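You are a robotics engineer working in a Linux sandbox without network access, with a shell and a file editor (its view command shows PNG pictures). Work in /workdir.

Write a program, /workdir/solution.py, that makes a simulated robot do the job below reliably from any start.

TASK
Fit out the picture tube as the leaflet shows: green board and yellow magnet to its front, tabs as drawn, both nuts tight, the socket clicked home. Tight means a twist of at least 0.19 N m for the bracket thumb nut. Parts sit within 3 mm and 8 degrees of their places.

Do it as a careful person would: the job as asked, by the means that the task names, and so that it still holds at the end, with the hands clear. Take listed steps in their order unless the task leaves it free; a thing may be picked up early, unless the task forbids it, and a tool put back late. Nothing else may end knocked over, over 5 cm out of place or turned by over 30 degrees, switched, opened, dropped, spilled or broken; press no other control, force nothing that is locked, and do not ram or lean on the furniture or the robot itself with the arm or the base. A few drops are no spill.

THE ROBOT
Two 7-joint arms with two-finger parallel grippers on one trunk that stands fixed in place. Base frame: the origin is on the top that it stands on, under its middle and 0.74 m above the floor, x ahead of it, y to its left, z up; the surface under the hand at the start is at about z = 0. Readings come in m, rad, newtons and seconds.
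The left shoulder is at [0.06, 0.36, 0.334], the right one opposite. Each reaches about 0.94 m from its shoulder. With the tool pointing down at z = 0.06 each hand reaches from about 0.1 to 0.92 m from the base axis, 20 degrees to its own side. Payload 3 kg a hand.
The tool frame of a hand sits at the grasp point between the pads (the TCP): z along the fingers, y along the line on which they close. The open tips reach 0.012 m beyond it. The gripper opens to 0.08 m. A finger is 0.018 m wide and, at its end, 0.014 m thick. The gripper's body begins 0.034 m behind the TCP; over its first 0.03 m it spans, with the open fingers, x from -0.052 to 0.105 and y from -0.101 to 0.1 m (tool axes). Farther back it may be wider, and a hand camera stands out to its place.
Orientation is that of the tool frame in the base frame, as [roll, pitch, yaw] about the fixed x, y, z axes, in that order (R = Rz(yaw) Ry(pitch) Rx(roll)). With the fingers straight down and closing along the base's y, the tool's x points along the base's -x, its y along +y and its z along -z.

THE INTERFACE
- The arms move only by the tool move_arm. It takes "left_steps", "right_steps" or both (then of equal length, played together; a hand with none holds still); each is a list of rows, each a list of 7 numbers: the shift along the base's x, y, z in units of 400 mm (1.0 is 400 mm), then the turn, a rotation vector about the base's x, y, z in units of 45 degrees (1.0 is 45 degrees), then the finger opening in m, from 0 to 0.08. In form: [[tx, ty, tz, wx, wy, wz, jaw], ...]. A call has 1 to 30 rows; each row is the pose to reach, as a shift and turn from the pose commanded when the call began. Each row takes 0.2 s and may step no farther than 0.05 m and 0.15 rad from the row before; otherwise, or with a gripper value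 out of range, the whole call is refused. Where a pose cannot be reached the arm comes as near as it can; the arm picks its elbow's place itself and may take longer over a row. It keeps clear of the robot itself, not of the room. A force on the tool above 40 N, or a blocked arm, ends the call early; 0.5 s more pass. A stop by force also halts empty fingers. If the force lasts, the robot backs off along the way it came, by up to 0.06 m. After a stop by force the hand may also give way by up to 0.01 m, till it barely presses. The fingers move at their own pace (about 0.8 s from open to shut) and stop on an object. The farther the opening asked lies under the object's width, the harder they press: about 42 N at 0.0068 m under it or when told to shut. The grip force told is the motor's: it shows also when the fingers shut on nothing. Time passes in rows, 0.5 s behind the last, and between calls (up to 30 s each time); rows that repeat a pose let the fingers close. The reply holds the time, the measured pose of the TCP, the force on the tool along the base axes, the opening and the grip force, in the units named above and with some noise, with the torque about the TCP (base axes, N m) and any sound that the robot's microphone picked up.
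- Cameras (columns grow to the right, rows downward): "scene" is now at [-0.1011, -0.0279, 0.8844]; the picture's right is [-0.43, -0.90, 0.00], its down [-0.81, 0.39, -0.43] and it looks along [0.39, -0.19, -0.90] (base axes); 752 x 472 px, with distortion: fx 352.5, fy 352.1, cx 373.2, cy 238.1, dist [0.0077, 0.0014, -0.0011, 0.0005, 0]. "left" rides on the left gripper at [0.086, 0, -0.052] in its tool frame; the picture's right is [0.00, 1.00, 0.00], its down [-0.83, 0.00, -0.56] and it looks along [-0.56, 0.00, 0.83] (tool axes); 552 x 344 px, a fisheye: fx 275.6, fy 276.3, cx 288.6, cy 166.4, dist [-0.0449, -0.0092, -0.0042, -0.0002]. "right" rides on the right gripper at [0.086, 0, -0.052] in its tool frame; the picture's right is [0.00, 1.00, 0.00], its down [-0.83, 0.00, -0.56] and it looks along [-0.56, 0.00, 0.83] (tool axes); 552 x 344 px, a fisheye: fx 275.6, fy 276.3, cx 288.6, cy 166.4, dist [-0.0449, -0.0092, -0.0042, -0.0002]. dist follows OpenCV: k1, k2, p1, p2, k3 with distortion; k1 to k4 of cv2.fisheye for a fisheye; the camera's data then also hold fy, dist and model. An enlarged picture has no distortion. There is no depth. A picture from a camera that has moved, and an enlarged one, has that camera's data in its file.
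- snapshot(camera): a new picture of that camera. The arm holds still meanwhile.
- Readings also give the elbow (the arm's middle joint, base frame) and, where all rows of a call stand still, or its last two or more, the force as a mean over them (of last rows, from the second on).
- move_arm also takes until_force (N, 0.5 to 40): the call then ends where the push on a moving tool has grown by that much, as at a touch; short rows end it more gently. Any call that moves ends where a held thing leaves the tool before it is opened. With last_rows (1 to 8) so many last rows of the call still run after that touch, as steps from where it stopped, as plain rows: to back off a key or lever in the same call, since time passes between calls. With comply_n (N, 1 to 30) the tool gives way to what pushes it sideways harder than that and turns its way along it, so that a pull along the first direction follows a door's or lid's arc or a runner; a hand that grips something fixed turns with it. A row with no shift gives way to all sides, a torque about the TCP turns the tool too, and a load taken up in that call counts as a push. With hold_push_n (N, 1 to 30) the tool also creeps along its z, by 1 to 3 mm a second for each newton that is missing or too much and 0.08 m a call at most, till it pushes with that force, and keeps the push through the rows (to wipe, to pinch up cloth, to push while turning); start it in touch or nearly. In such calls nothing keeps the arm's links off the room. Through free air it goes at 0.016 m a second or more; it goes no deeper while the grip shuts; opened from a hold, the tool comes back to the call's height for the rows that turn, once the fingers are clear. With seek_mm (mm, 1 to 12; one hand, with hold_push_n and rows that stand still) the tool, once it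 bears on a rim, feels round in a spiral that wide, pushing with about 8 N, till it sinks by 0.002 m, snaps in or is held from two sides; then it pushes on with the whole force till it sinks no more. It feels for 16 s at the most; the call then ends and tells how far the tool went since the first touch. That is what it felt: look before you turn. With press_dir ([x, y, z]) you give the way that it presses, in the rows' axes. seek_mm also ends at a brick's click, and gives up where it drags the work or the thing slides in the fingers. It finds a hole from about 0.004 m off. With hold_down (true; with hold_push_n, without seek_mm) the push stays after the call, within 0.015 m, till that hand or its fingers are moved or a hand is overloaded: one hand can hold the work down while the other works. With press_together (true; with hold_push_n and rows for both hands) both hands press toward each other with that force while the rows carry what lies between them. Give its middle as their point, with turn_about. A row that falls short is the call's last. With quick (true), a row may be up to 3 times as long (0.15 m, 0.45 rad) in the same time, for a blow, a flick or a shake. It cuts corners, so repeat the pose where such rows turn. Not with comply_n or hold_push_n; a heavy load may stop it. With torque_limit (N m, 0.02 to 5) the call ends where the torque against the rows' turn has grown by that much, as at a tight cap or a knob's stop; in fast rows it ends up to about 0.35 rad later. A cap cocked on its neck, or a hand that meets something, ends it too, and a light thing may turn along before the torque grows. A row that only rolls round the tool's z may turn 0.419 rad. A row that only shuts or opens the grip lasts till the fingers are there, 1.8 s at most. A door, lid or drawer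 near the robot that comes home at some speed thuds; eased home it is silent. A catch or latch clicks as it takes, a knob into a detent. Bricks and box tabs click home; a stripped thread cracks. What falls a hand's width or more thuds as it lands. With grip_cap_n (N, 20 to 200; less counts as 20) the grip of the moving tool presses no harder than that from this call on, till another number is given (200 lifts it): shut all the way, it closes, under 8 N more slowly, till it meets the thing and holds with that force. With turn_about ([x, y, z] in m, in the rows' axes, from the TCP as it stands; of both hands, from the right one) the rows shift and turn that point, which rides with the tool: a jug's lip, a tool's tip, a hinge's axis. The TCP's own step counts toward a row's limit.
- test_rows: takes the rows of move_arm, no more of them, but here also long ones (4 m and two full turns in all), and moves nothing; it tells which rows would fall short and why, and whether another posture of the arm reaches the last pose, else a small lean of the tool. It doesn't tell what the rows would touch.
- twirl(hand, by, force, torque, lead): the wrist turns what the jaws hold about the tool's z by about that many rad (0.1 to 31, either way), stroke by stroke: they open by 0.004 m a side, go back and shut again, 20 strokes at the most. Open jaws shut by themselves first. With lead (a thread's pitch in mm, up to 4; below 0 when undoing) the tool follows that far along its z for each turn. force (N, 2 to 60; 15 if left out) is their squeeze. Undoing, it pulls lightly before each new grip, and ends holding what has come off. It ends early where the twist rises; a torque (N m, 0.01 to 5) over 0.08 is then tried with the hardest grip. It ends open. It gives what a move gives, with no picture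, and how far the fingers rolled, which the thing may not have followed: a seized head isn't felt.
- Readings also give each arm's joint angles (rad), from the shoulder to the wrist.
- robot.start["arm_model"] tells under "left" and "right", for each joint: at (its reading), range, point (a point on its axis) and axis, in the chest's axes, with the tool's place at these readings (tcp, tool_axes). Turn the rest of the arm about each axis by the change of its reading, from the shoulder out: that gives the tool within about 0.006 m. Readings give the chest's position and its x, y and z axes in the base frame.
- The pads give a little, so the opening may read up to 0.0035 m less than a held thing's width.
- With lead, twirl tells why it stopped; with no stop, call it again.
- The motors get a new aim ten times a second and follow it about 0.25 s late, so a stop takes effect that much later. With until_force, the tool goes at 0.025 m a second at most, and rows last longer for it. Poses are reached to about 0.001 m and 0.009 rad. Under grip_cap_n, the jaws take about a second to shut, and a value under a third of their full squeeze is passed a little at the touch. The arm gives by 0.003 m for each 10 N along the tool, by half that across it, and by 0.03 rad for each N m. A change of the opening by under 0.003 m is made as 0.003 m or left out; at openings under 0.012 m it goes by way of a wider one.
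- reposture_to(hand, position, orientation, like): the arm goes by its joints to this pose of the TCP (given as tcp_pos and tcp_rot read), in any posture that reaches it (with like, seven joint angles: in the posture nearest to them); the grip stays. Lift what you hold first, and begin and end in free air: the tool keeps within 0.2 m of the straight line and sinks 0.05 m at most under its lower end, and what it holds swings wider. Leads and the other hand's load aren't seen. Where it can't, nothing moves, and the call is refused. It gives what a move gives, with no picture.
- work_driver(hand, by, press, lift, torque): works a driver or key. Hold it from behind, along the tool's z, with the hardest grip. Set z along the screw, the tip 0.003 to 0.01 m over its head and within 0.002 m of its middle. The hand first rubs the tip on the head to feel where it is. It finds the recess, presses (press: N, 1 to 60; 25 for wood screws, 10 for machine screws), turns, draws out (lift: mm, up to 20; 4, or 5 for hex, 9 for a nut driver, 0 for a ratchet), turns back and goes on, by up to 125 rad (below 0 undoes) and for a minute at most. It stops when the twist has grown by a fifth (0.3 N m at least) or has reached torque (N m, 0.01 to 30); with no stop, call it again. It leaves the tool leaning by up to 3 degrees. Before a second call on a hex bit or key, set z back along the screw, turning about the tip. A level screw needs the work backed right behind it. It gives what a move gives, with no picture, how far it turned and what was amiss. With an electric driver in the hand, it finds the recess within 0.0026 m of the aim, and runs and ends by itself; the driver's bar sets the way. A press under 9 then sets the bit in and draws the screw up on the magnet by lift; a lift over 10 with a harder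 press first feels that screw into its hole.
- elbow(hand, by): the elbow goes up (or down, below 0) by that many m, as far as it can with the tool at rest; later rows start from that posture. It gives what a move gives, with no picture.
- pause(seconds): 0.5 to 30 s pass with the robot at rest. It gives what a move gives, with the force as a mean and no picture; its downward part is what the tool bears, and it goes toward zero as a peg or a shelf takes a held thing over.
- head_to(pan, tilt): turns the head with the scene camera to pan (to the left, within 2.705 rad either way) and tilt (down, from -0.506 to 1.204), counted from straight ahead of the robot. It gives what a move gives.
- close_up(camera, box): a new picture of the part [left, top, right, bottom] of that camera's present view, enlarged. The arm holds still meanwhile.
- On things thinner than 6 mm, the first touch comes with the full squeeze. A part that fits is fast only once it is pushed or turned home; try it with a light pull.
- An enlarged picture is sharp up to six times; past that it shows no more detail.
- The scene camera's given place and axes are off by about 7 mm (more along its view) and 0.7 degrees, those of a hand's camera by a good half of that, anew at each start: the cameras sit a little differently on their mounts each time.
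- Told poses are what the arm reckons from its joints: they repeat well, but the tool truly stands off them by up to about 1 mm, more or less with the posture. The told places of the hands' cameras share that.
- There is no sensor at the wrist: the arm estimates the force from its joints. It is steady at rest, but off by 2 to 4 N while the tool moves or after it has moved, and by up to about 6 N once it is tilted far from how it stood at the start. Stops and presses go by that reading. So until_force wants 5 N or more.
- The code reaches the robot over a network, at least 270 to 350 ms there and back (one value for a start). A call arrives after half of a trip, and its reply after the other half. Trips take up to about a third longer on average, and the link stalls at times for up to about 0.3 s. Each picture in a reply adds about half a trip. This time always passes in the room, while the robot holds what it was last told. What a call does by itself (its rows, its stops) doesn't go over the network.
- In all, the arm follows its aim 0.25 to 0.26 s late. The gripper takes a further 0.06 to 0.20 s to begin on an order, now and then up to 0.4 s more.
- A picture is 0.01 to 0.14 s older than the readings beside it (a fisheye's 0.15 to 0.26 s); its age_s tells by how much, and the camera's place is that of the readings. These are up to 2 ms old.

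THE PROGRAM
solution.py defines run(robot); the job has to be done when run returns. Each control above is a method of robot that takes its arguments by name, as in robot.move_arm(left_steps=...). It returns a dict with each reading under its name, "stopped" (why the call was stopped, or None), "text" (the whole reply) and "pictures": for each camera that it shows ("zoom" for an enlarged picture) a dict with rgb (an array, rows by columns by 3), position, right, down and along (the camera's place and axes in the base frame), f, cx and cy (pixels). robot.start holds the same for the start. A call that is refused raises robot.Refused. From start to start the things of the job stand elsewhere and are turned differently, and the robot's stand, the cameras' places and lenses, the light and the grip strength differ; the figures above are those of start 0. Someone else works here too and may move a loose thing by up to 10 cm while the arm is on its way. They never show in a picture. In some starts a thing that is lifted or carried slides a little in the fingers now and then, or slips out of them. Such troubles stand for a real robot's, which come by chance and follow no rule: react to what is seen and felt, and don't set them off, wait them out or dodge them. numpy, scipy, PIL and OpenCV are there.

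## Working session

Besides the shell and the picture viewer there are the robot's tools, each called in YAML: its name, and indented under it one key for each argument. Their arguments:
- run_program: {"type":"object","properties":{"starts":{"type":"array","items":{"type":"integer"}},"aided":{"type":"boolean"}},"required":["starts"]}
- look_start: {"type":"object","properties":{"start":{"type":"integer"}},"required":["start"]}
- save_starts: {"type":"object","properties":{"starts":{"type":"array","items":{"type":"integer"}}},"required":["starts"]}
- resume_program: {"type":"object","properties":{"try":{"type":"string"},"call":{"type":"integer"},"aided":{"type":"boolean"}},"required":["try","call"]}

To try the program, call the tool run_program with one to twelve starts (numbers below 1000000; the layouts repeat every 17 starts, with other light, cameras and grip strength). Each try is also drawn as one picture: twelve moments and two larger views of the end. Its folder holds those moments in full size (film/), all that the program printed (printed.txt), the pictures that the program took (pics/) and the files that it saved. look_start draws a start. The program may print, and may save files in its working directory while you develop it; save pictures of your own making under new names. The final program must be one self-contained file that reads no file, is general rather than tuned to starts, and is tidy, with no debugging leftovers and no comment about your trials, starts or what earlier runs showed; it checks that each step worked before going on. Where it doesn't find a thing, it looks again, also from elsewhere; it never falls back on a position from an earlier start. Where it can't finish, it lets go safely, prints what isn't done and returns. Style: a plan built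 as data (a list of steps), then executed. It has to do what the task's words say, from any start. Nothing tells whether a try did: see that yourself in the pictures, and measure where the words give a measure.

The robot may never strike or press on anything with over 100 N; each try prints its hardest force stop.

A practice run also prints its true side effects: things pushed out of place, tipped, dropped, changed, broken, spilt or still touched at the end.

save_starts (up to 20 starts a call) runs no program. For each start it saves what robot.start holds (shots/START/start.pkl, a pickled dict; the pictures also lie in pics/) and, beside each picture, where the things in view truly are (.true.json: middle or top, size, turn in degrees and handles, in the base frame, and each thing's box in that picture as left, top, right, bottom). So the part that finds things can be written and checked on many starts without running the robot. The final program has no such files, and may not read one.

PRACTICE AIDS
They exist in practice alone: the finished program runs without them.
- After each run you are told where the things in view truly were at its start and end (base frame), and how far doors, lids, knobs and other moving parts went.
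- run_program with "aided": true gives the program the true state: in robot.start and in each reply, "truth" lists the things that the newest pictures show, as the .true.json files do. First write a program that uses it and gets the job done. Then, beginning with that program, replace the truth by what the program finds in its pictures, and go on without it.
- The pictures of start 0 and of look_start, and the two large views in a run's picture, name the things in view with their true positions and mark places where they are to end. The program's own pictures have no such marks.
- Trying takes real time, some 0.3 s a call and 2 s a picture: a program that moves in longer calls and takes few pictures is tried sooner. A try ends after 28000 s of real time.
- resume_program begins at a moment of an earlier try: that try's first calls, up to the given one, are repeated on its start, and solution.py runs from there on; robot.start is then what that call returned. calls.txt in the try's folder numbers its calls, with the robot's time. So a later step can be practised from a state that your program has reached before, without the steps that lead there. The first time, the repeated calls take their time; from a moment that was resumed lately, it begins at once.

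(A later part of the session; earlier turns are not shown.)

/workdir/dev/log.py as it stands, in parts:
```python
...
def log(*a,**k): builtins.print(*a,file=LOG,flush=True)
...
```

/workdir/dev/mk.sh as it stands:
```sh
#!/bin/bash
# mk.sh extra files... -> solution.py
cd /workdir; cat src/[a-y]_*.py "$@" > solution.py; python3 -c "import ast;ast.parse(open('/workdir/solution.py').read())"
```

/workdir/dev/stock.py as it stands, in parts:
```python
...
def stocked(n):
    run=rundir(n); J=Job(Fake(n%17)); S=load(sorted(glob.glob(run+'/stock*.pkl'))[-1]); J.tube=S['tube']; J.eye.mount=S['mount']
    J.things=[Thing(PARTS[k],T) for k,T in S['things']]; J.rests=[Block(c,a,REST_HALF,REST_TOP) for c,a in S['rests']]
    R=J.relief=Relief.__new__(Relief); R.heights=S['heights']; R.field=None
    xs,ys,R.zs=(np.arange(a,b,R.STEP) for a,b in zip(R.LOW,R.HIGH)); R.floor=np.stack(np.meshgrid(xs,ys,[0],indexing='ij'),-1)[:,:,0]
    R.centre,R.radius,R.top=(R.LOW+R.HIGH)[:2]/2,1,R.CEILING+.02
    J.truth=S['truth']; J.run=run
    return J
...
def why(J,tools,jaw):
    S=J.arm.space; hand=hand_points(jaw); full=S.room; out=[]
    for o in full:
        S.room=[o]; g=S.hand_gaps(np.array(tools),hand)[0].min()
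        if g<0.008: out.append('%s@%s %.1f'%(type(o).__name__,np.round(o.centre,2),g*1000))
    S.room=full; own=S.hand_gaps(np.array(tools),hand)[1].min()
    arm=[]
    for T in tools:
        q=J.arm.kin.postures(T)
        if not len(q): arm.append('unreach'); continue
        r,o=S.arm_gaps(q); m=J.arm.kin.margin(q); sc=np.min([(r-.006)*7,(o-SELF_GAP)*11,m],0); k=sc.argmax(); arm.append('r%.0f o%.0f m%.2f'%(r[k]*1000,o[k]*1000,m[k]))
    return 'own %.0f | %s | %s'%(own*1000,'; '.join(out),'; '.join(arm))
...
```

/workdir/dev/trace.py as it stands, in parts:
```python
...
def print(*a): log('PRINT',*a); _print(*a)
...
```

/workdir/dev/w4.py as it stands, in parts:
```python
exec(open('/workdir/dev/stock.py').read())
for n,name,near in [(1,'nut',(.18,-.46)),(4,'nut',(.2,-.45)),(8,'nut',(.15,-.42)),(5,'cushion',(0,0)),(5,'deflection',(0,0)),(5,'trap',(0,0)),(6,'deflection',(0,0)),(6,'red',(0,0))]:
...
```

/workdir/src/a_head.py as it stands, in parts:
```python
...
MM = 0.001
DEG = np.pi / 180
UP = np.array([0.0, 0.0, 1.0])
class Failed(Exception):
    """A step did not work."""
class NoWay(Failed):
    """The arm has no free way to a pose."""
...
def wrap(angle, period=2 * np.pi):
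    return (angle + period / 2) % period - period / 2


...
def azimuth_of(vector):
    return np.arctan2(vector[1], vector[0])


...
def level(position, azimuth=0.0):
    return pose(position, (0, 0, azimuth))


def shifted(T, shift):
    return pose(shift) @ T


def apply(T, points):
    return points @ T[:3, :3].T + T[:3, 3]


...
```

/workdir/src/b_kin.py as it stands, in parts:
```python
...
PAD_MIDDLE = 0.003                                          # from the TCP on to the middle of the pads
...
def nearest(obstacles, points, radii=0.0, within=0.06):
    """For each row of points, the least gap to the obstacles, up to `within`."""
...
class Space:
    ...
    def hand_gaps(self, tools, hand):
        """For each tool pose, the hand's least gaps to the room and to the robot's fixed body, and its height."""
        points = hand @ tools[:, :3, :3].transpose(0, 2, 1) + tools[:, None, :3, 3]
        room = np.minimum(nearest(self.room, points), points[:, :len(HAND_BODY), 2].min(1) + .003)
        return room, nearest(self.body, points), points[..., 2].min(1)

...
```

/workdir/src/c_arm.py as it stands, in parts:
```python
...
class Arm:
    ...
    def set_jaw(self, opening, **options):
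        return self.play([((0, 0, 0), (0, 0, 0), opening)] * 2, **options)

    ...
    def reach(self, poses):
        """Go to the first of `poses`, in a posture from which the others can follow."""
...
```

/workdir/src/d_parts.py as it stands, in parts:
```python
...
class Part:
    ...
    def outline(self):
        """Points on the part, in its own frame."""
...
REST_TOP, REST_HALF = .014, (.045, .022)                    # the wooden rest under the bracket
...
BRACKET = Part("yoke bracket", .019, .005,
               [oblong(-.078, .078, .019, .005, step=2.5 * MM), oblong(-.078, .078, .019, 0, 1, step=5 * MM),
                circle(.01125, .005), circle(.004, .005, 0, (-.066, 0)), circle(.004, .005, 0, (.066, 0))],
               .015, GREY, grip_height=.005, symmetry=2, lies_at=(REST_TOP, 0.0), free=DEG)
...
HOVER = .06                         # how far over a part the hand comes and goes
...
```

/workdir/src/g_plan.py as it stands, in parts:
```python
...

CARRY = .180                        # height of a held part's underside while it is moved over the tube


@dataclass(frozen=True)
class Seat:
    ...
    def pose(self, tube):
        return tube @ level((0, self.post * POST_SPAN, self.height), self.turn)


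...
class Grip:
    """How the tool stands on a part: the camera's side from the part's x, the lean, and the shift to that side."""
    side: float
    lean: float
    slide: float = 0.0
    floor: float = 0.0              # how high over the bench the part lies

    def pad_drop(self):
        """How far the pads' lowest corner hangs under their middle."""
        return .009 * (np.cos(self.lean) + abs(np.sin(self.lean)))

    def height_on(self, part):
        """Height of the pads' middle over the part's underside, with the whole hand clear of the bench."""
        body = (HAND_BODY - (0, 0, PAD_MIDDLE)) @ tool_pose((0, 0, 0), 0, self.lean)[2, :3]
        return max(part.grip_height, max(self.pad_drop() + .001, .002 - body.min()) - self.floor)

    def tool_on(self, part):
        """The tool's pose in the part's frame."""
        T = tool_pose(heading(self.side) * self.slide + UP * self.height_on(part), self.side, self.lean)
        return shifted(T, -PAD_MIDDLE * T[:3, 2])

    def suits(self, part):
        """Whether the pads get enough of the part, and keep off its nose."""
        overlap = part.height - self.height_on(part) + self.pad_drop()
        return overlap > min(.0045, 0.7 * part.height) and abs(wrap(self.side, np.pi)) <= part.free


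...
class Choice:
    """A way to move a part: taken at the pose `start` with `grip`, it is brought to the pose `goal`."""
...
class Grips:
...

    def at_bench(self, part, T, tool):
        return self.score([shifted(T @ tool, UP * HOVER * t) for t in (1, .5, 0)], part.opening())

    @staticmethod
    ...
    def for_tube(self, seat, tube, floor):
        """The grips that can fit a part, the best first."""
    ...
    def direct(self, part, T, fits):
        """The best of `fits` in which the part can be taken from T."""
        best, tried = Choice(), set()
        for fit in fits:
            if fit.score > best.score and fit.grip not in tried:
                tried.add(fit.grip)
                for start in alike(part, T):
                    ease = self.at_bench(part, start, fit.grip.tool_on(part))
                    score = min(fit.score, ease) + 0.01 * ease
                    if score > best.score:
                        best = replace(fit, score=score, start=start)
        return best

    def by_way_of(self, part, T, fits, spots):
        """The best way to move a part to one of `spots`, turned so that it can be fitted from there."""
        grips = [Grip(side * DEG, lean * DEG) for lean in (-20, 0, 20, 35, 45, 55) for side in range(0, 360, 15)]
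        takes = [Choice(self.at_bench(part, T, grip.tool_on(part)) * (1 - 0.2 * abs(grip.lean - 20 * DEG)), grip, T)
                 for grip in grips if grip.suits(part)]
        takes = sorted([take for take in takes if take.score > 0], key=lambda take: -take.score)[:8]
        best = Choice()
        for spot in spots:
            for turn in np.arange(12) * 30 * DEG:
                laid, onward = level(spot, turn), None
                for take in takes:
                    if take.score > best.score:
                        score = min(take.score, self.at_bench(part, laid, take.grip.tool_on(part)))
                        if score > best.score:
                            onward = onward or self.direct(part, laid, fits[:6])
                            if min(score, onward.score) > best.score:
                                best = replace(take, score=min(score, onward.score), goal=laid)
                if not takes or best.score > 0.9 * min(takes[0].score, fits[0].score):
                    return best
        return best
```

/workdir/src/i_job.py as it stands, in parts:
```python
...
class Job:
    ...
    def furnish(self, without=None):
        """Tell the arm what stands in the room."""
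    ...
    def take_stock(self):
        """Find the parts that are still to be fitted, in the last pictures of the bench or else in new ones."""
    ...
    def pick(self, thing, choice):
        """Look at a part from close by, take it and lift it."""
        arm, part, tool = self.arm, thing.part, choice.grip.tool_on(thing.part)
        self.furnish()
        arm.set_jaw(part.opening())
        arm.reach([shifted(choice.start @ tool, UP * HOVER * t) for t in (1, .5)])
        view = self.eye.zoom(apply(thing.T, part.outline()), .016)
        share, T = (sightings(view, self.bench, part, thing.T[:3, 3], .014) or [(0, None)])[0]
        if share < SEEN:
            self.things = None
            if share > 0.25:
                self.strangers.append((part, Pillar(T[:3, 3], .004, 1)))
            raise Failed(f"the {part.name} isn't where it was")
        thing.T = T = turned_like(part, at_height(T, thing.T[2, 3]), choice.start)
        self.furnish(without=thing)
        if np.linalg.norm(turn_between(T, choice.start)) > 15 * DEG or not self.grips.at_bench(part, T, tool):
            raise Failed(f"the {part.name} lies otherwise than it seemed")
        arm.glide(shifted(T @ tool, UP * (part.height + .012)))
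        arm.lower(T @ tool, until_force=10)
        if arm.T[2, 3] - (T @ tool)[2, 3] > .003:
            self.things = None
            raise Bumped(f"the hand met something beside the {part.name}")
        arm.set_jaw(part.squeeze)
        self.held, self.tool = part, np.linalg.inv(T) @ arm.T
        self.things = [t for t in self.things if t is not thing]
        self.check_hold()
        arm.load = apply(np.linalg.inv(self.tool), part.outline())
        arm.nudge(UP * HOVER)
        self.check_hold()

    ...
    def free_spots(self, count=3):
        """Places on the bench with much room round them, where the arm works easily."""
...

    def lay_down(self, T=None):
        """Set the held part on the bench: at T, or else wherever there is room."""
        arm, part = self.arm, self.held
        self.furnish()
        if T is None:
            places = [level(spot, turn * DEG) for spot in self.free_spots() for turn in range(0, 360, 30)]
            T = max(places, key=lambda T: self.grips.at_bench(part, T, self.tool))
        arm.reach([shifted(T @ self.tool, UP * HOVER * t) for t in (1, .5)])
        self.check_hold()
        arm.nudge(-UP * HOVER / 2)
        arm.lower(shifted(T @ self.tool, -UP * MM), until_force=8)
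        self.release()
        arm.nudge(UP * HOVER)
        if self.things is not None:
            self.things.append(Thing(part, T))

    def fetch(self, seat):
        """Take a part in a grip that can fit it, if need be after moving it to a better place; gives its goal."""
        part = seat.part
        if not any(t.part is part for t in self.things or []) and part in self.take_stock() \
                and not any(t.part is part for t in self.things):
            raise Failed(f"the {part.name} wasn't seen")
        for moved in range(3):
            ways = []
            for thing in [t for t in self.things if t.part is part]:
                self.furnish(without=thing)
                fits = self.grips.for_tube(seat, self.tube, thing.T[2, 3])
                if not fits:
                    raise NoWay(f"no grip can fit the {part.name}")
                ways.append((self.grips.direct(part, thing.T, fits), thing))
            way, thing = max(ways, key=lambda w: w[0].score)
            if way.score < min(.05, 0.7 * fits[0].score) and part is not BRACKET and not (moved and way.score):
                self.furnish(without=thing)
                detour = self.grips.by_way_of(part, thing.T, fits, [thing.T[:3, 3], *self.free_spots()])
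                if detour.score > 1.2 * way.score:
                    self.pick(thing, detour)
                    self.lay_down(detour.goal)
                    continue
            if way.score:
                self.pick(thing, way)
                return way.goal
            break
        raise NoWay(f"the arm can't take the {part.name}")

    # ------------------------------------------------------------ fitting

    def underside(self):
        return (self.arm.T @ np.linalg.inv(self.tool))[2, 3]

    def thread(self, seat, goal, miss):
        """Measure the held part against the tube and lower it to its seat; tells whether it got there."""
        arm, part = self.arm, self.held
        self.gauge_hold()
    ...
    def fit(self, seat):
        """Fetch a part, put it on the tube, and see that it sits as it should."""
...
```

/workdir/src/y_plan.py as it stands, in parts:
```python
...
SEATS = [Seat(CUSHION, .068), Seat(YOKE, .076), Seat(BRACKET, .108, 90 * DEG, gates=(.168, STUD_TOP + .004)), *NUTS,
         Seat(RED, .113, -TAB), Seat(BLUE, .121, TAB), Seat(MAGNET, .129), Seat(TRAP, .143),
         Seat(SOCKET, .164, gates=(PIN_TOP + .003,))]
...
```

```bash
cd /workdir; python3 - <<'EOF'
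p='/workdir/src/g_plan.py'; s=open(p).read()
s=s.replace('''    floor: float = 0.0              # how high over the bench the part lies

''','''    floor: float = 0.0              # how high over the bench the part lies
    aside: float = 0.0              # a shift along the closing line: the fingers draw the part in as they shut

    def opening(self, part):
        return 2 * (part.radius + abs(self.aside)) + (.010 if self.aside else .016)

''')
s=s.replace('''        return shifted(T, -PAD_MIDDLE * T[:3, 2])
''','''        return T @ pose((0, self.aside, -PAD_MIDDLE))
''')
s=s.replace('''        return overlap > min(.0045, 0.7 * part.height) and abs(wrap(self.side, np.pi)) <= part.free
''','''        return (overlap > min(.0045, 0.7 * part.height) and abs(wrap(self.side, np.pi)) <= part.free
                and self.opening(part) <= .0801)

    def plainness(self):
        """1 for the grip that is surest to hold a part, and less for awkward ones."""
        return 1 - 0.3 * abs(self.lean - 20 * DEG) - 12 * abs(self.aside) - 2 * abs(self.slide)
''')
s=s.replace('''    def at_bench(self, part, T, tool):
        return self.score([shifted(T @ tool, UP * HOVER * t) for t in (1, .5, 0)], part.opening())
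''','''    def at_bench(self, tool, jaw):
        """How easily the hand comes down to the pose `tool`."""
        return self.score([shifted(tool, UP * HOVER * t) for t in (1, .5, 0)], jaw)

    def take(self, part, T, grip):
        return self.at_bench(T @ grip.tool_on(part), grip.opening(part))
''')
s=s.replace("ease = self.at_bench(part, start, fit.grip.tool_on(part))","ease = self.take(part, start, fit.grip)")
a=s.index("    def by_way_of(")
s=s[:a]+'''    def any_takes(self, part, T):
        """The best few of all grips in which the part can be taken from T."""
        slides = (-.07, -.06, 0, .06, .07) if part is BRACKET else (0,)
        grips = [Grip(side * DEG, lean * DEG, slide, T[2, 3], aside * MM) for side in range(0, 360, 10)
                 for lean in (-30, -20, -10, 0, 10, 20, 35, 45, 50, 55) for slide in slides
                 for aside in (0, -6, 6, -12, 12, -20, 20, -27, 27)]
        takes = []
        for grip in sorted([grip for grip in grips if grip.suits(part)], key=lambda grip: -grip.plainness()):
            if sum(take.score > EASY * grip.plainness() for take in takes) >= 6:
                break
            takes.append(Choice(min(EASY, self.take(part, T, grip)) * grip.plainness(), grip, T))
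        return sorted([take for take in takes if take.score > 0], key=lambda take: -take.score)[:8]

    def by_way_of(self, part, T, fits, places):
        """The best way to move a part to one of `places` from which it can be fitted."""
        takes, best = self.any_takes(part, T), Choice()
        for laid in places:
            if not takes or best.score > 0.9 * min(takes[0].score, fits[0].score):
                break
            if nearest(self.arm.space.room, apply(laid, part.outline())[None] + UP * .006)[0] < .005:
                continue
            onward = None
            for take in [take for take in takes if take.score > best.score]:
                score = min(take.score, self.take(part, laid, replace(take.grip, aside=0)))
                if score > best.score:
                    onward = onward or self.direct(part, laid, fits[:6])
                    if min(score, onward.score) > best.score:
                        best = replace(take, score=min(score, onward.score), goal=laid)
        return best
'''
s=s.replace('''while it is moved over the tube
''','''while it is moved over the tube
EASY = 0.12                         # the score of a move that leaves the arm all the room it needs
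''')
open(p,'w').write(s)

p='/workdir/src/i_job.py'; s=open(p).read()
s=s.replace("arm.set_jaw(part.opening())\n        arm.reach([shifted(choice","arm.set_jaw(choice.grip.opening(part))\n        arm.reach([shifted(choice")
s=s.replace("not self.grips.at_bench(part, T, tool):","not self.grips.take(part, T, choice.grip):")
s=s.replace("""        self.held, self.tool = part, np.linalg.inv(T) @ arm.T
""","""        centred = shifted(T, arm.T[:3, 1] * (arm.T[:3, 1] @ (arm.T - T)[:3, 3]))
        self.held, self.tool = part, np.linalg.inv(centred) @ arm.T
""")
s=s.replace("self.grips.at_bench(part, T, self.tool))","self.grips.at_bench(T @ self.tool, part.opening()))")
s=s.replace('''    def lay_down(self, T=None):''','''    def places_for(self, thing):
        """Poses to which a part may be moved: the bracket stays on its rest, where it has one."""
        if thing.T[2, 3] > 0:
            rest = level((*self.rests[0].centre, REST_TOP), azimuth_of(thing.T[:3, 0]))
            return [rest @ level((along, 0, 0), turn * DEG) for turn in (0, 15, -15, 30, -30, 45, -45)
                    for along in (0, -.02, .02)]
        return [level(spot, turn * DEG) for spot in [thing.T[:3, 3], *self.free_spots()] for turn in range(0, 360, 30)]

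    def lay_down(self, T=None):''')
a=s.index("    def fetch("); b=s.index("    # ------------------------------------------------------------ fitting")
s=s[:a]+'''    def ways(self, seat, thing):
        """The best way to fit a part as it lies and, where that is hard, the best way to move it first."""
        self.furnish(without=thing)
        fits = self.grips.for_tube(seat, self.tube, thing.T[2, 3])
        direct = self.grips.direct(thing.part, thing.T, fits)
        if not fits or direct.score > min(.05, 0.5 * fits[0].score):
            return direct, Choice()
        return direct, self.grips.by_way_of(thing.part, thing.T, fits, self.places_for(thing))

    def fetch(self, seat):
        """Take a part in a grip that can fit it, if need be after moving it to a better place; gives its goal."""
        part = seat.part
        if not any(t.part is part for t in self.things or []):
            self.take_stock()
        for moves in range(3):
            ways = [(*self.ways(seat, thing), thing) for thing in self.things if thing.part is part]
            if not ways:
                raise Failed(f"the {part.name} wasn't seen")
            direct, detour, thing = max(ways, key=lambda way: max(way[0].score, 0.3 * way[1].score))
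            if direct.score > (0 if moves else 0.6 * detour.score):
                self.pick(thing, direct)
                return direct.goal
            if not detour.score:
                break
            self.pick(thing, detour)
            self.lay_down(detour.goal)
        raise NoWay(f"the arm can't take the {part.name}")

'''+s[b:]
open(p,'w').write(s)
p='/workdir/dev/stock.py'; s=open(p).read()
s=s.replace("        if g<0.008: out","        if g<0.008 and g<base-1e-6: out").replace("full=S.room; out=[]","full=S.room; out=[]; S.room=[]; base=S.hand_gaps(np.array(tools),hand)[0].min()")
open(p,'w').write(s)
EOF
cat > dev/w1.py <<'EOF'
exec(open('/workdir/dev/stock.py').read())
def fm(c): return '%.3f'%c.score+(' s%.0f l%.0f sl%.0f a%.0f'%(c.grip.side/DEG,c.grip.lean/DEG,c.grip.slide/MM,c.grip.aside/MM) if c.grip else '')
for n in map(int,sys.argv[1:]):
    J=stocked(n); t0=time.time(); k=0
    for seat in SEATS:
        part=seat.part; t=time.time()
        direct,detour,thing=max([(*J.ways(seat,th),th) for th in J.things if th.part is part],key=lambda w:max(w[0].score,.3*w[1].score))
        k+=direct.score<=.6*detour.score
        if max(direct.score,detour.score)<.06 or (part is BRACKET and detour.score): print('%d %-10s %s direct %s detour %s %.0fs'%(n,part.name[-10:],thing.T[:2,3],fm(direct),fm(detour),time.time()-t))
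        J.things.remove(thing); J.fitted.append(seat)
    print(n,'detours',k,'%.0fs'%(time.time()-t0),end='; ')
EOF
export OMP_NUM_THREADS=1; time (python3 dev/w1.py 0 1 2 3 4 5 6 7  > /tmp/a.txt 2>&1 & python3 dev/w1.py 8 9 10 11 12 13 14 15 16 > /tmp/b.txt 2>&1; wait); cat /tmp/a.txt /tmp/b.txt
```

```text
0 ke bracket [ 0.314 -0.541] direct 0.047 s0 l40 sl-70 a0 detour 0.104 s180 l35 sl0 a0 3s
0 detours 3 20s; 1  thumb nut [ 0.179 -0.46 ] direct 0.000 detour 0.055 s100 l10 sl0 a20 8s
1 detours 2 28s; 2  thumb nut [ 0.365 -0.535] direct 0.051 s0 l25 sl0 a0 detour 0.000 1s
2 tring ring [ 0.265 -0.219] direct 0.056 s-7 l45 sl0 a0 detour 0.000 1s
2 detours 2 16s; 3 ke bracket [ 0.279 -0.534] direct 0.059 s0 l40 sl-60 a0 detour 0.000 1s
3 detours 2 20s; 4 detours 1 21s; 5 ction yoke [ 0.128 -0.475] direct 0.000 detour 0.011 s30 l-20 sl0 a0 3s
5 ke bracket [ 0.357 -0.484] direct 0.000 detour 0.081 s0 l20 sl60 a0 5s
5 detours 5 27s; 6 ction yoke [ 0.118 -0.239] direct 0.000 detour 0.025 s330 l55 sl0 a-6 3s
6 ke bracket [ 0.306 -0.526] direct 0.000 detour 0.098 s0 l20 sl-60 a0 3s
6 tring ring [ 0.091 -0.479] direct 0.000 detour 0.022 s330 l50 sl0 a-12 3s
6 detours 5 23s; 7 ke bracket [ 0.281 -0.486] direct 0.060 s0 l40 sl-50 a0 detour 0.000 0s
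7 detours 4 36s; 8 ke bracket [ 0.312 -0.474] direct 0.026 s0 l30 sl-60 a0 detour 0.064 s0 l20 sl-60 a0 5s
8  thumb nut [ 0.153 -0.422] direct 0.000 detour 0.000 8s
8 detours 3 31s; 9 ke bracket [ 0.348 -0.484] direct 0.000 detour 0.082 s0 l20 sl60 a0 5s
9 detours 3 20s; 10 detours 2 15s; 11 detours 2 20s; 12 detours 1 14s; 13 shion ring [ 0.023 -0.184] direct 0.052 s0 l45 sl0 a0 detour 0.000 2s
13 detours 1 17s; 14 ction yoke [ 0.127 -0.499] direct 0.052 s18 l40 sl0 a0 detour 0.000 1s
14 detours 2 13s; 15 detours 1 12s; 16 detours 1 13s; 
real	3m12.992s
user	5m40.753s
sys	0m3.332s
```

```bash
cd /workdir; dev/mk.sh dev/log.py dev/trace.py
```

```text
(no output)
```

run_program:
  starts: [15,10,13]
  aided: true

```text
start 15: the program ran to its end; ended at 393 s after 193 calls; force stops 0; side effects: none; picture: runs/033_start15/film.png
truly, at the start (base frame, m): rubber cushion ring middle [0.294, -0.23, 0.004], turned 54.0 degrees; deflection yoke middle [0.266, -0.306, 0.016], turned -91.0 degrees; yoke bracket middle [0.224, -0.584, 0.017], turned 7.0 degrees; red centring ring middle [0.306, -0.137, 0.004], turned -54.0 degrees; blue centring ring middle [0.366, -0.227, 0.004], turned 73.0 degrees; focus magnet middle [0.166, -0.137, 0.007], turned -115.0 degrees; ion trap middle [0.353, -0.296, 0.005], turned 81.0 degrees; bracket thumb nut middle [0.336, -0.581, 0.007], turned -172.0 degrees; bracket thumb nut middle [0.174, -0.661, 0.007], turned -92.0 degrees; neck socket middle [0.391, -0.546, 0.009], turned -86.0 degrees; picture tube leaflet middle [0.568, -0.399, 0.133], turned -103.0 degrees; picture tube middle [0.257, -0.45, 0.086], turned -90.0 degrees; bracket rest middle [0.224, -0.584, 0.007], turned -83.0 degrees;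 turret leaflet middle [0.564, 0.18, 0.133], turned -90.0 degrees; tall glass tube middle [0.229, -0.748, 0.053], turned -90.0 degrees; detent star middle [0.32, -0.04, 0.006], turned -90.0 degrees
truly, at the end (base frame, m): rubber cushion ring middle [0.257, -0.45, 0.072], turned -24.0 degrees; deflection yoke middle [0.266, -0.306, 0.016], turned -91.0 degrees; yoke bracket middle [0.224, -0.584, 0.017], turned 7.0 degrees; red centring ring middle [0.306, -0.137, 0.004], turned -54.0 degrees; blue centring ring middle [0.366, -0.227, 0.004], turned 73.0 degrees; focus magnet middle [0.166, -0.137, 0.007], turned -115.0 degrees; ion trap middle [0.353, -0.296, 0.005], turned 81.0 degrees; bracket thumb nut middle [0.336, -0.581, 0.007], turned -172.0 degrees; bracket thumb nut middle [0.174, -0.661, 0.007], turned -92.0 degrees; neck socket middle [0.391, -0.546, 0.009], turned -86.0 degrees; black metal tube middle [0.229, -0.798, 0.036], turned -90.0 degrees; tall glass tube middle [0.229, -0.748, 0.053], turned -90.0 degrees; red metal tube middle [0.177, -0.798, 0.036], turned -90.0 degrees; miniature tube middle [0.125, -0.798, 0.035], turned -90.0 degrees; yellow coil can middle [0.177, -0.748, 0.037], turned -90.0 degrees; chassis leaflet middle [0.414, -1.015, 0.133], turned -90.0 degrees
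fit the rubber cushion ring: the rubber cushion ring isn't in the hand
fit the rubber cushion ring: the rubber cushion ring isn't in the hand
fit the rubber cushion ring: the rubber cushion ring wasn't seen
fit the rubber cushion ring: the rubber cushion ring wasn't seen
fit the rubber cushion ring: the rubber cushion ring wasn't seen
Not done: fit the rubber cushion ring; fit the deflection yoke; fit the yoke bracket; fit the bracket thumb nut; fit the bracket thumb nut; tighten a bracket thumb nut; tighten a bracket thumb nut; fit the red centring ring; fit the blue centring ring; fit the focus magnet; fit the ion trap; fit the neck socket; take the hand clear

start 10: the program ran to its end; ended at 514 s after 221 calls; force stops 0; side effects: pt cushion is still touched; picture: runs/033_start10/film.png
truly, at the start (base frame, m): rubber cushion ring middle [0.458, -0.392, 0.004], turned 89.0 degrees; deflection yoke middle [0.232, -0.263, 0.016], turned 98.0 degrees; yoke bracket middle [0.253, -0.542, 0.017], turned 0.0 degrees; red centring ring middle [0.42, -0.058, 0.004], turned 151.0 degrees; blue centring ring middle [0.433, -0.224, 0.004], turned -9.0 degrees; focus magnet middle [0.297, -0.183, 0.007], turned -110.0 degrees; ion trap middle [0.382, -0.409, 0.005], turned 113.0 degrees; bracket thumb nut middle [0.13, -0.484, 0.007], turned 13.0 degrees; bracket thumb nut middle [0.248, -0.624, 0.007], turned -88.0 degrees; neck socket middle [0.413, -0.577, 0.009], turned 100.0 degrees; picture tube middle [0.257, -0.4, 0.086], turned -90.0 degrees; bracket rest middle [0.253, -0.542, 0.007], turned -90.0 degrees; tall glass tube middle [0.229, -0.698, 0.053], turned -90.0 degrees; picture tube leaflet middle [0.61, -0.44, 0.133], turned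 -92.0 degrees; yellow coil can middle [0.177, -0.698, 0.037], turned -90.0 degrees; black metal tube middle [0.229, -0.748, 0.036], turned -90.0 degrees
truly, at the end (base frame, m): rubber cushion ring middle [0.458, -0.393, 0.069], turned 84.0 degrees; deflection yoke middle [0.232, -0.263, 0.016], turned 98.0 degrees; yoke bracket middle [0.253, -0.542, 0.017], turned 0.0 degrees; red centring ring middle [0.42, -0.058, 0.004], turned 151.0 degrees; blue centring ring middle [0.433, -0.224, 0.004], turned -9.0 degrees; focus magnet middle [0.297, -0.183, 0.007], turned -110.0 degrees; ion trap middle [0.382, -0.409, 0.005], turned 113.0 degrees; bracket thumb nut middle [0.248, -0.624, 0.007], turned -88.0 degrees; neck socket middle [0.413, -0.577, 0.009], turned 100.0 degrees; picture tube leaflet middle [0.61, -0.44, 0.133], turned -92.0 degrees; picture tube middle [0.257, -0.4, 0.086], turned -90.0 degrees; bracket rest middle [0.253, -0.542, 0.007], turned -90.0 degrees; green channel strip middle [0.324, 0.39, 0.039], turned -90.0 degrees; brown channel strip middle [0.324, 0.35, 0.039], turned -90.0 degrees; white channel strip middle [0.274, 0.39, 0.039], turned -90.0 degrees; red channel strip middle [0.274, 0.35, 0.039], turned -90.0 degrees
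fit the rubber cushion ring: the rubber cushion ring isn't in the hand
fit the rubber cushion ring: the rubber cushion ring isn't in the hand
fit the rubber cushion ring: the rubber cushion ring isn't in the hand
fit the rubber cushion ring: the rubber cushion ring isn't in the hand
fit the rubber cushion ring: the rubber cushion ring isn't in the hand
Not done: fit the rubber cushion ring; fit the deflection yoke; fit the yoke bracket; fit the bracket thumb nut; fit the bracket thumb nut; tighten a bracket thumb nut; tighten a bracket thumb nut; fit the red centring ring; fit the blue centring ring; fit the focus magnet; fit the ion trap; fit the neck socket; take the hand clear

start 13: the program ran to its end; ended at 508 s after 220 calls; force stops 0; side effects: none; picture: runs/033_start13/film.png
truly, at the start (base frame, m): rubber cushion ring middle [0.024, -0.182, 0.004], turned 174.0 degrees; deflection yoke middle [0.313, -0.298, 0.016], turned 14.0 degrees; yoke bracket middle [0.199, -0.578, 0.017], turned -9.0 degrees; red centring ring middle [0.386, -0.441, 0.004], turned -131.0 degrees; blue centring ring middle [0.298, -0.125, 0.004], turned 169.0 degrees; focus magnet middle [0.141, -0.26, 0.007], turned -115.0 degrees; ion trap middle [0.431, -0.35, 0.005], turned 65.0 degrees; bracket thumb nut middle [0.152, -0.672, 0.007], turned 74.0 degrees; bracket thumb nut middle [0.386, -0.647, 0.007], turned -81.0 degrees; neck socket middle [0.447, -0.512, 0.009], turned 156.0 degrees; picture tube middle [0.257, -0.45, 0.086], turned -90.0 degrees; turret leaflet middle [0.564, 0.18, 0.133], turned -90.0 degrees; picture tube leaflet middle [0.597, -0.497, 0.133], turned -96.0 degrees; bracket rest middle [0.199, -0.578, 0.007], turned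 -99.0 degrees; detent star middle [0.32, -0.04, 0.006], turned -90.0 degrees; retaining plate middle [0.31, 0.045, 0.007], turned -90.0 degrees
truly, at the end (base frame, m): rubber cushion ring middle [0.258, -0.451, 0.072], turned 10.0 degrees; deflection yoke middle [0.257, -0.451, 0.092], turned -91.0 degrees; yoke bracket middle [0.258, -0.451, 0.111], turned -90.0 degrees; red centring ring middle [0.386, -0.441, 0.004], turned -131.0 degrees; blue centring ring middle [0.298, -0.125, 0.004], turned 169.0 degrees; focus magnet middle [0.141, -0.26, 0.007], turned -115.0 degrees; ion trap middle [0.431, -0.35, 0.005], turned 65.0 degrees; bracket thumb nut middle [0.258, -0.385, 0.126], turned -38.0 degrees; bracket thumb nut middle [0.257, -0.517, 0.12], turned 35.0 degrees; neck socket middle [0.447, -0.512, 0.009], turned 156.0 degrees; picture tube middle [0.258, -0.451, 0.086], turned -90.0 degrees; bracket rest middle [0.199, -0.578, 0.007], turned -99.0 degrees; miniature tube middle [0.073, -0.748, 0.035], turned -90.0 degrees; left tube block middle [0.125, -0.773, 0.008], turned -90.0 degrees; picture tube leaflet middle [0.597, -0.497, 0.133], turned -96.0 degrees; tube shield middle [0.073, -0.798, 0.043], turned -90.0 degrees
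tighten a bracket thumb nut: the arm can't get there
tighten a bracket thumb nut: the arm can't get there
tighten a bracket thumb nut: the arm can't get there
tighten a bracket thumb nut: the arm can't get there
tighten a bracket thumb nut: the arm can't get there
Not done: tighten a bracket thumb nut; fit the red centring ring; fit the blue centring ring; fit the focus magnet; fit the ion trap; fit the neck socket; take the hand clear
```

```bash
cd /workdir; cat > dev/lg.sh <<'EOF'
#!/bin/bash
# lg.sh run from-pattern lines
grep -v "repost\|snapshot\|close_up" runs/$1/log.txt | sed 's/ q=\[.*\]//; s/move_a //' | cut -c1-${4:-170} | grep -m1 -A$3 -- "$2"
EOF
chmod +x dev/lg.sh; dev/lg.sh 033_start13 "^fit rubber" 62
```

```text
fit rubber cushion ring
fetch rubber cushion ring
ways rubber cushion ring rubber cushion ring(23.1 -182.8 0.0) az 0.0 tilt 0.0
pick rubber cushion ring(23.1 -182.8 0.0) az 0.0 tilt 0.0 score 0.055 side 0 lean 35 slide 0.000
   #46 t=113 (28.3) p=[0.2909, -0.4258, 0.2213] w=0.0580 F=[-1.5, 1.1, 0.1] Tz=0.1 
     sightings rubber cushion ring ['0.81 (23.6 -182.1 1.4) az 0.0 tilt 0.0', '0.81 (23.6 -182.1 1.4) az 0.0 tilt 0.0']
   #55 t=150 (1.8) p=[0.0226, -0.1804, 0.0355] w=0.0580 F=[0.0, 1.4, 0.4] Tz=-0.13 
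   #56 t=152 (2.9) p=[0.0224, -0.1815, 0.0169] w=0.0580 F=[0.9, -0.7, 0.9] Tz=-0.03 
   #57 t=153 (2.2) p=[0.0223, -0.1814, 0.0171] w=0.0408 F=[0.9, -0.9, 1.2] Tz=-0.03 
   #58 t=155 (2.7) p=[0.0224, -0.1817, 0.0763] w=0.0408 F=[0.5, 0.1, -1.5] Tz=-0.18 
  cpu 17 s
thread rubber cushion ring (256.5 -450.0 68.0) az 155.4 tilt 0.0 [0. 0.]
gauge_hold
     fit gauge_hold share 0.73 (289.8 -465.2 179.6) az 155.3 tilt 0.2
     fit gauge_hold share 0.74 (290.1 -465.3 178.9) az 155.3 tilt 2.2
     fit gauge_hold share 0.74 (290.1 -465.3 179.0) az 155.3 tilt 2.2
  -> held (289.8 -465.2 179.6) az 155.3 tilt 0.2 truth ([0.29, -0.465, 0.184], 10.0, 1)
gauge_tube
     fit gauge_tube share 0.75 (256.4 -450.2 0.1) az -179.9 tilt 0.0
  -> tube (256.4 -450.1 0.0) az -179.9 tilt 0.0 truth ([0.257, -0.45, 0.086], -90.0)
   #71 t=181 (3.1) p=[0.2583, -0.4502, 0.1995] w=0.0408 F=[-0.4, 0.8, 0.1] Tz=0.15 
   #72 t=183 (3.7) p=[0.2578, -0.4512, 0.1859] w=0.0408 F=[-0.2, -0.5, -0.3] Tz=0.26 
   #73 t=187 (8.6) p=[0.2589, -0.451, 0.137] w=0.0415 F=[-1.3, 0.2, 0.7] Tz=0.16 
release
   #74 t=189 (2.3) p=[0.2588, -0.4509, 0.1371] w=0.0575 F=[-1.3, 0.2, 0.8] Tz=0.16 
   #75 t=190 (3.0) p=[0.2582, -0.4509, 0.2076] w=0.0575 F=[-1.6, 0.3, -1.1] Tz=0.02 
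inspect rubber cushion ring
fit deflection yoke
fetch deflection yoke
ways deflection yoke deflection yoke(311.8 -297.9 0.0) az -74.5 tilt 0.0
pick deflection yoke(311.8 -297.9 0.0) az -74.5 tilt 0.0 score 0.222 side -25 lean 40 slide 0.000
   #76 t=192 (2.3) p=[0.2584, -0.451, 0.2077] w=0.0615 F=[-1.7, 0.3, -1.0] Tz=0.02 
     sightings deflection yoke ['0.93 (312.2 -297.4 0.2) az -76.3 tilt 0.0']
   #79 t=197 (2.3) p=[0.3129, -0.2952, 0.0735] w=0.0615 F=[0.6, 0.5, 0.8] Tz=-0.05 
   #80 t=200 (5.0) p=[0.3124, -0.2952, 0.0294] w=0.0615 F=[-0.1, 0.7, 0.3] Tz=-0.08 
   #81 t=202 (3.8) p=[0.3123, -0.2952, 0.0294] w=0.0455 F=[0.0, 0.7, 0.5] Tz=-0.09 
   #82 t=203 (2.9) p=[0.3128, -0.296, 0.0898] w=0.0455 F=[-0.3, 1.3, -2.2] Tz=-0.14 
  cpu 1 s
thread deflection yoke (256.4 -450.1 76.0) az -179.9 tilt 0.0 [0. 0.]
gauge_hold
     fit gauge_hold share 0.88 (298.5 -469.6 180.6) az -179.9 tilt 0.3
     fit gauge_hold share 0.88 (298.4 -469.5 180.7) az -179.9 tilt 0.3
     fit gauge_hold share 0.88 (298.4 -469.5 180.7) az -179.9 tilt 0.3
  -> held (298.5 -469.6 180.6) az -179.9 tilt 0.3 truth ([0.298, -0.469, 0.196], -90.0, 0)
gauge_tube
     fit gauge_tube share 0.66 (256.6 -450.3 0.0) az -179.8 tilt 0.0
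  -> tube (256.6 -450.1 0.0) az -179.8 tilt 0.0 truth ([0.257, -0.45, 0.086], -90.0)
   #87 t=209 (3.2) p=[0.2584, -0.4511, 0.2106] w=0.0455 F=[-1.6, 0.2, -1.1] Tz=0.13 
   #88 t=211 (3.8) p=[0.259, -0.4511, 0.1965] w=0.0455 F=[-1.0, 1.9, -1.0] Tz=0.26 
   #89 t=216 (13.0) p=[0.2584, -0.4513, 0.1355] w=0.0455 F=[-0.5, 1.5, -0.7] Tz=0.26 
release
   #90 t=218 (2.5) p=[0.2584, -0.4513, 0.1353] w=0.0615 F=[-0.5, 1.4, 0.0] Tz=0.28 
   #91 t=219 (1.8) p=[0.2586, -0.4511, 0.2197] w=0.0615 F=[-2.1, 0.9, -0.9] Tz=-0.02 
inspect deflection yoke
fit yoke bracket
fetch yoke bracket
ways yoke bracket yoke bracket(197.3 -578.2 14.0) az 171.6 tilt 0.0
pick yoke bracket(197.3 -578.2 14.0) az 171.6 tilt 0.0 score 0.171 side 0 lean 40 slide -0.070
   #92 t=221 (2.3) p=[0.2585, -0.4511, 0.2194] w=0.0535 F=[-1.9, 0.7, -0.8] Tz=0.02 
     sightings yoke bracket ['0.75 (197.3 -578.7 13.4) az 171.6 tilt 0.0', '0.52 (204.9 -579.8 12.4) az 171.6 tilt 0.0']
   #97 t=231 (4.3) p=[0.2685, -0.5892, 0.0385] w=0.0535 F=[-0.8, -0.1, -0.6] Tz=0.13 
   #98 t=233 (2.5) p=[0.2684, -0.589, 0.0209] w=0.0535 F=[-1.9, 0.6, 0.5] Tz=0.25 
   #99 t=235 (3.5) p=[0.2684, -0.5891, 0.021] w=0.0377 F=[-2.0, 0.5, 0.7] Tz=0.26 
```

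```bash
cd /workdir; dev/lg.sh 033_start15 "^pick" 12;  dev/lg.sh 033_start10 "^pick" 12; grep -n "gripper_force\|grip" runs/033_start10/printed.txt | head -3
```

```text
pick rubber cushion ring(294.3 -230.4 0.0) az 0.0 tilt 0.0 score 0.230 side 0 lean 40 slide 0.000
   #44 t=106 (26.0) p=[0.2907, -0.4243, 0.2219] w=0.0580 F=[1.9, -0.6, 0.0] Tz=-0.16 
     sightings rubber cushion ring ['0.82 (294.4 -230.2 -0.3) az 0.0 tilt 0.0']
   #47 t=110 (1.5) p=[0.2964, -0.2295, 0.0362] w=0.0580 F=[2.6, -1.3, 0.0] Tz=-0.4 
   #48 t=112 (2.6) p=[0.2954, -0.2287, 0.0159] w=0.0580 F=[3.2, -0.7, 0.8] Tz=-0.2 
   #49 t=114 (3.5) p=[0.2954, -0.2287, 0.016] w=0.0403 F=[3.2, -0.5, 0.8] Tz=-0.2 
PRINT fit the rubber cushion ring: the rubber cushion ring isn't in the hand
back_off
   #50 t=117 (7.0) p=[0.2953, -0.2288, 0.0797] w=0.0403 F=[-0.2, -1.4, -1.0] Tz=-0.18 
fit rubber cushion ring
fetch rubber cushion ring
take_stock
look_round
pick rubber cushion ring(457.7 -391.9 0.0) az 0.0 tilt 0.0 score 0.214 side 0 lean 40 slide 0.000
   #44 t=111 (26.6) p=[0.2895, -0.3654, 0.2215] w=0.0580 F=[-3.5, -2.5, -1.1] Tz=0.04 
     sightings rubber cushion ring ['0.77 (458.0 -391.3 1.3) az 0.0 tilt 0.0', '0.51 (458.2 -391.5 0.9) az 0.0 tilt 0.0']
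   #48 t=118 (1.8) p=[0.4564, -0.3902, 0.0358] w=0.0580 F=[-3.7, -1.8, 0.9] Tz=0.27 
   #49 t=120 (3.8) p=[0.4564, -0.3895, 0.0154] w=0.0580 F=[-4.0, -0.9, 1.6] Tz=0.24 
   #50 t=122 (2.4) p=[0.4563, -0.3897, 0.0155] w=0.0407 F=[-4.2, -1.0, 1.8] Tz=0.23 
PRINT fit the rubber cushion ring: the rubber cushion ring isn't in the hand
back_off
   #51 t=123 (1.8) p=[0.4561, -0.3899, 0.0199] w=0.0407 F=[-3.2, -1.5, 1.3] Tz=0.05 stopped in row 1 (right hand): the held thing left the tool; the commanded pose is now
fit rubber cushion ring
fetch rubber cushion ring
take_stock
look_round
```

```bash
cd /workdir; for r in 011 012 013 024 027 028; do echo "== $r"; grep -n -i "cushion" runs/${r}_start15/solution.py | grep -i "0\.0[34]" | cut -c1-170 | head -2; cat runs/${r}_start15/log.txt runs/${r}_start15/printed.txt 2>/dev/null | grep -m5 "w=0.0\(3[0-9]\|4[01]\)" | cut -c1-150; done; dev/lg.sh 033_start10 "^pick" 2000 | grep "w=0.04\|left the" | cut -c1-190 | head -14
```

```text
== 011
   #14 move_a t=28 (1.9) p=[0.2951, -0.2286, 0.0162] w=0.0365 F=[3.0, -0.2, 2.0] Tz=-0.19 
   #15 move_a t=29 (2.1) p=[0.2951, -0.2287, 0.076] w=0.0357 F=[1.3, 0.4, 0.9] Tz=-0.08 
   #16 repost t=30 (2.0) p=[0.3279, -0.3552, 0.1108] w=0.0357 F=[2.7, -0.6, -1.9] Tz=-0.36 q=[1.38, 0.59, -1.15, 2.51, 0.27, 1.36, -0.22] 
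   #17 repost t=32 (2.3) p=[0.3589, -0.3922, 0.2079] w=0.0357 F=[1.2, 0.5, -1.7] Tz=0.03 q=[1.45, 1.06, -1.62, 2.39, 0.61, 1.82, -0.35] 
   #18 repost t=34 (2.1) p=[0.2609, -0.4517, 0.1962] w=0.0357 F=[2.8, 1.2, -0.5] Tz=0.18 q=[1.31, 1.22, -1.78, 2.7, 0.79, 1.88, -0.71] 
== 012
710:        A.set_jaw(0.0405 if part is CUSHION else 0)
   #14 move_a t=28 (1.5) p=[0.2964, -0.2299, 0.016] w=0.0409 F=[0.9, -0.7, 0.5] Tz=-0.19 
   #15 move_a t=30 (1.8) p=[0.2961, -0.2296, 0.0754] w=0.0409 F=[2.0, -1.8, -0.9] Tz=-0.25 
   #16 repost t=32 (3.2) p=[0.2971, -0.4571, 0.1958] w=0.0409 F=[2.2, 0.6, -0.8] Tz=-0.04 q=[1.1, -1.17, -1.41, 2.59, -0.78, 1.85, 0.7] 
   #18 move_a t=34 (1.7) p=[0.2585, -0.4499, 0.1962] w=0.0409 F=[3.9, -0.1, -0.3] Tz=0.04 
   #20 move_a t=38 (3.4) p=[0.2591, -0.4505, 0.1352] w=0.0416 F=[0.9, -1.2, -1.2] Tz=-0.12 
== 013
710:        A.set_jaw(0.0405 if part is CUSHION else 0)
== 024
710:        A.set_jaw(0.0405 if part is CUSHION else 0)
   #1 move_a t=330 (2.7) p=[0.2565, -0.5174, 0.1319] w=0.0346 F=[0.5, 1.2, 2.6] Tz=0.02 
   #2 move_a t=331 (1.6) p=[0.2565, -0.5172, 0.132] w=0.0346 F=[0.7, 0.3, 3.1] Tz=0.01 
   #3 move_a t=332 (1.3) p=[0.2567, -0.5177, 0.1616] w=0.0346 F=[1.6, 2.9, 1.6] Tz=-0.05 
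   #4 move_a t=334 (1.1) p=[0.2565, -0.5174, 0.1616] w=0.0416 F=[1.7, 2.3, 1.5] Tz=-0.07 
   #5 repost t=336 (1.5) p=[0.3143, -0.5477, 0.1616] w=0.0416 F=[0.5, 0.9, 1.7] Tz=0.04 q=[-2.03, -0.22, 1.16, 2.66, -2.42, -0.42, 0.38] 
== 027
710:        A.set_jaw(0.0405 if part is CUSHION else 0)
   #1 move_a t=524 (1.0) p=[0.2586, -0.3846, 0.1515] w=0.0338 F=[0.5, 0.5, -1.4] Tz=-0.02 
   #11 move_a t=538 (2.2) p=[0.3123, -0.131, 0.0168] w=0.0325 F=[1.6, 0.3, 0.4] Tz=-0.09 
   #12 move_a t=539 (2.7) p=[0.3119, -0.1309, 0.076] w=0.0325 F=[1.8, -1.2, 0.6] Tz=-0.31 
   #13 repost t=542 (4.4) p=[0.2935, -0.4574, 0.1961] w=0.0325 F=[2.3, -0.3, -0.2] Tz=0.06 q=[-1.7, -1.15, 1.43, 2.63, 0.66, 1.68, -0.94] 
   #15 move_a t=543 (2.1) p=[0.2595, -0.4507, 0.1958] w=0.0325 F=[1.1, -0.5, 0.1] Tz=-0.14 
== 028
710:        A.set_jaw(0.0405 if part is CUSHION else 0)
   #25 move_a t=741 (10.9) p=[0.2583, -0.4522, 0.1822] w=0.0397 F=[2.1, 2.4, 0.8] Tz=0.22  stops so far: 1
   #26 move_a t=742 (1.3) p=[0.2576, -0.4516, 0.2149] w=0.0397 F=[0.4, -0.6, -0.6] Tz=0.12  stops so far: 1
   #50 t=122 (2.4) p=[0.4563, -0.3897, 0.0155] w=0.0407 F=[-4.2, -1.0, 1.8] Tz=0.23 
   #51 t=123 (1.8) p=[0.4561, -0.3899, 0.0199] w=0.0407 F=[-3.2, -1.5, 1.3] Tz=0.05 stopped in row 1 (right hand): the held thing left the tool; the commanded pose is now
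   #93 t=222 (5.5) p=[0.456, -0.3918, 0.0166] w=0.0407 F=[-1.2, -2.1, 1.5] Tz=0.18 
   #94 t=225 (5.4) p=[0.4554, -0.3918, 0.0797] w=0.0407 F=[-3.0, -1.8, 0.8] Tz=0.15 
   #135 t=319 (3.1) p=[0.4571, -0.3919, 0.016] w=0.0407 F=[-4.2, -1.2, 0.9] Tz=0.21 
   #136 t=322 (6.9) p=[0.4568, -0.391, 0.0802] w=0.0409 F=[-5.6, -1.9, -1.2] Tz=0.48 
   #178 t=417 (3.9) p=[0.4565, -0.392, 0.0164] w=0.0409 F=[-3.2, -1.9, 0.9] Tz=0.12 
   #179 t=418 (2.6) p=[0.4565, -0.3918, 0.0769] w=0.0409 F=[-4.7, -1.6, -0.1] Tz=0.25 
   #180 t=419 (2.1) p=[0.4567, -0.3919, 0.0797] w=0.0409 F=[-4.6, -1.7, 0.2] Tz=0.25 
   #220 t=511 (3.2) p=[0.4562, -0.3922, 0.0159] w=0.0405 F=[-3.4, -1.7, 0.6] Tz=0.26 
   #221 t=514 (7.3) p=[0.4562, -0.3918, 0.0805] w=0.0409 F=[-6.1, -1.3, -0.2] Tz=0.23 
```

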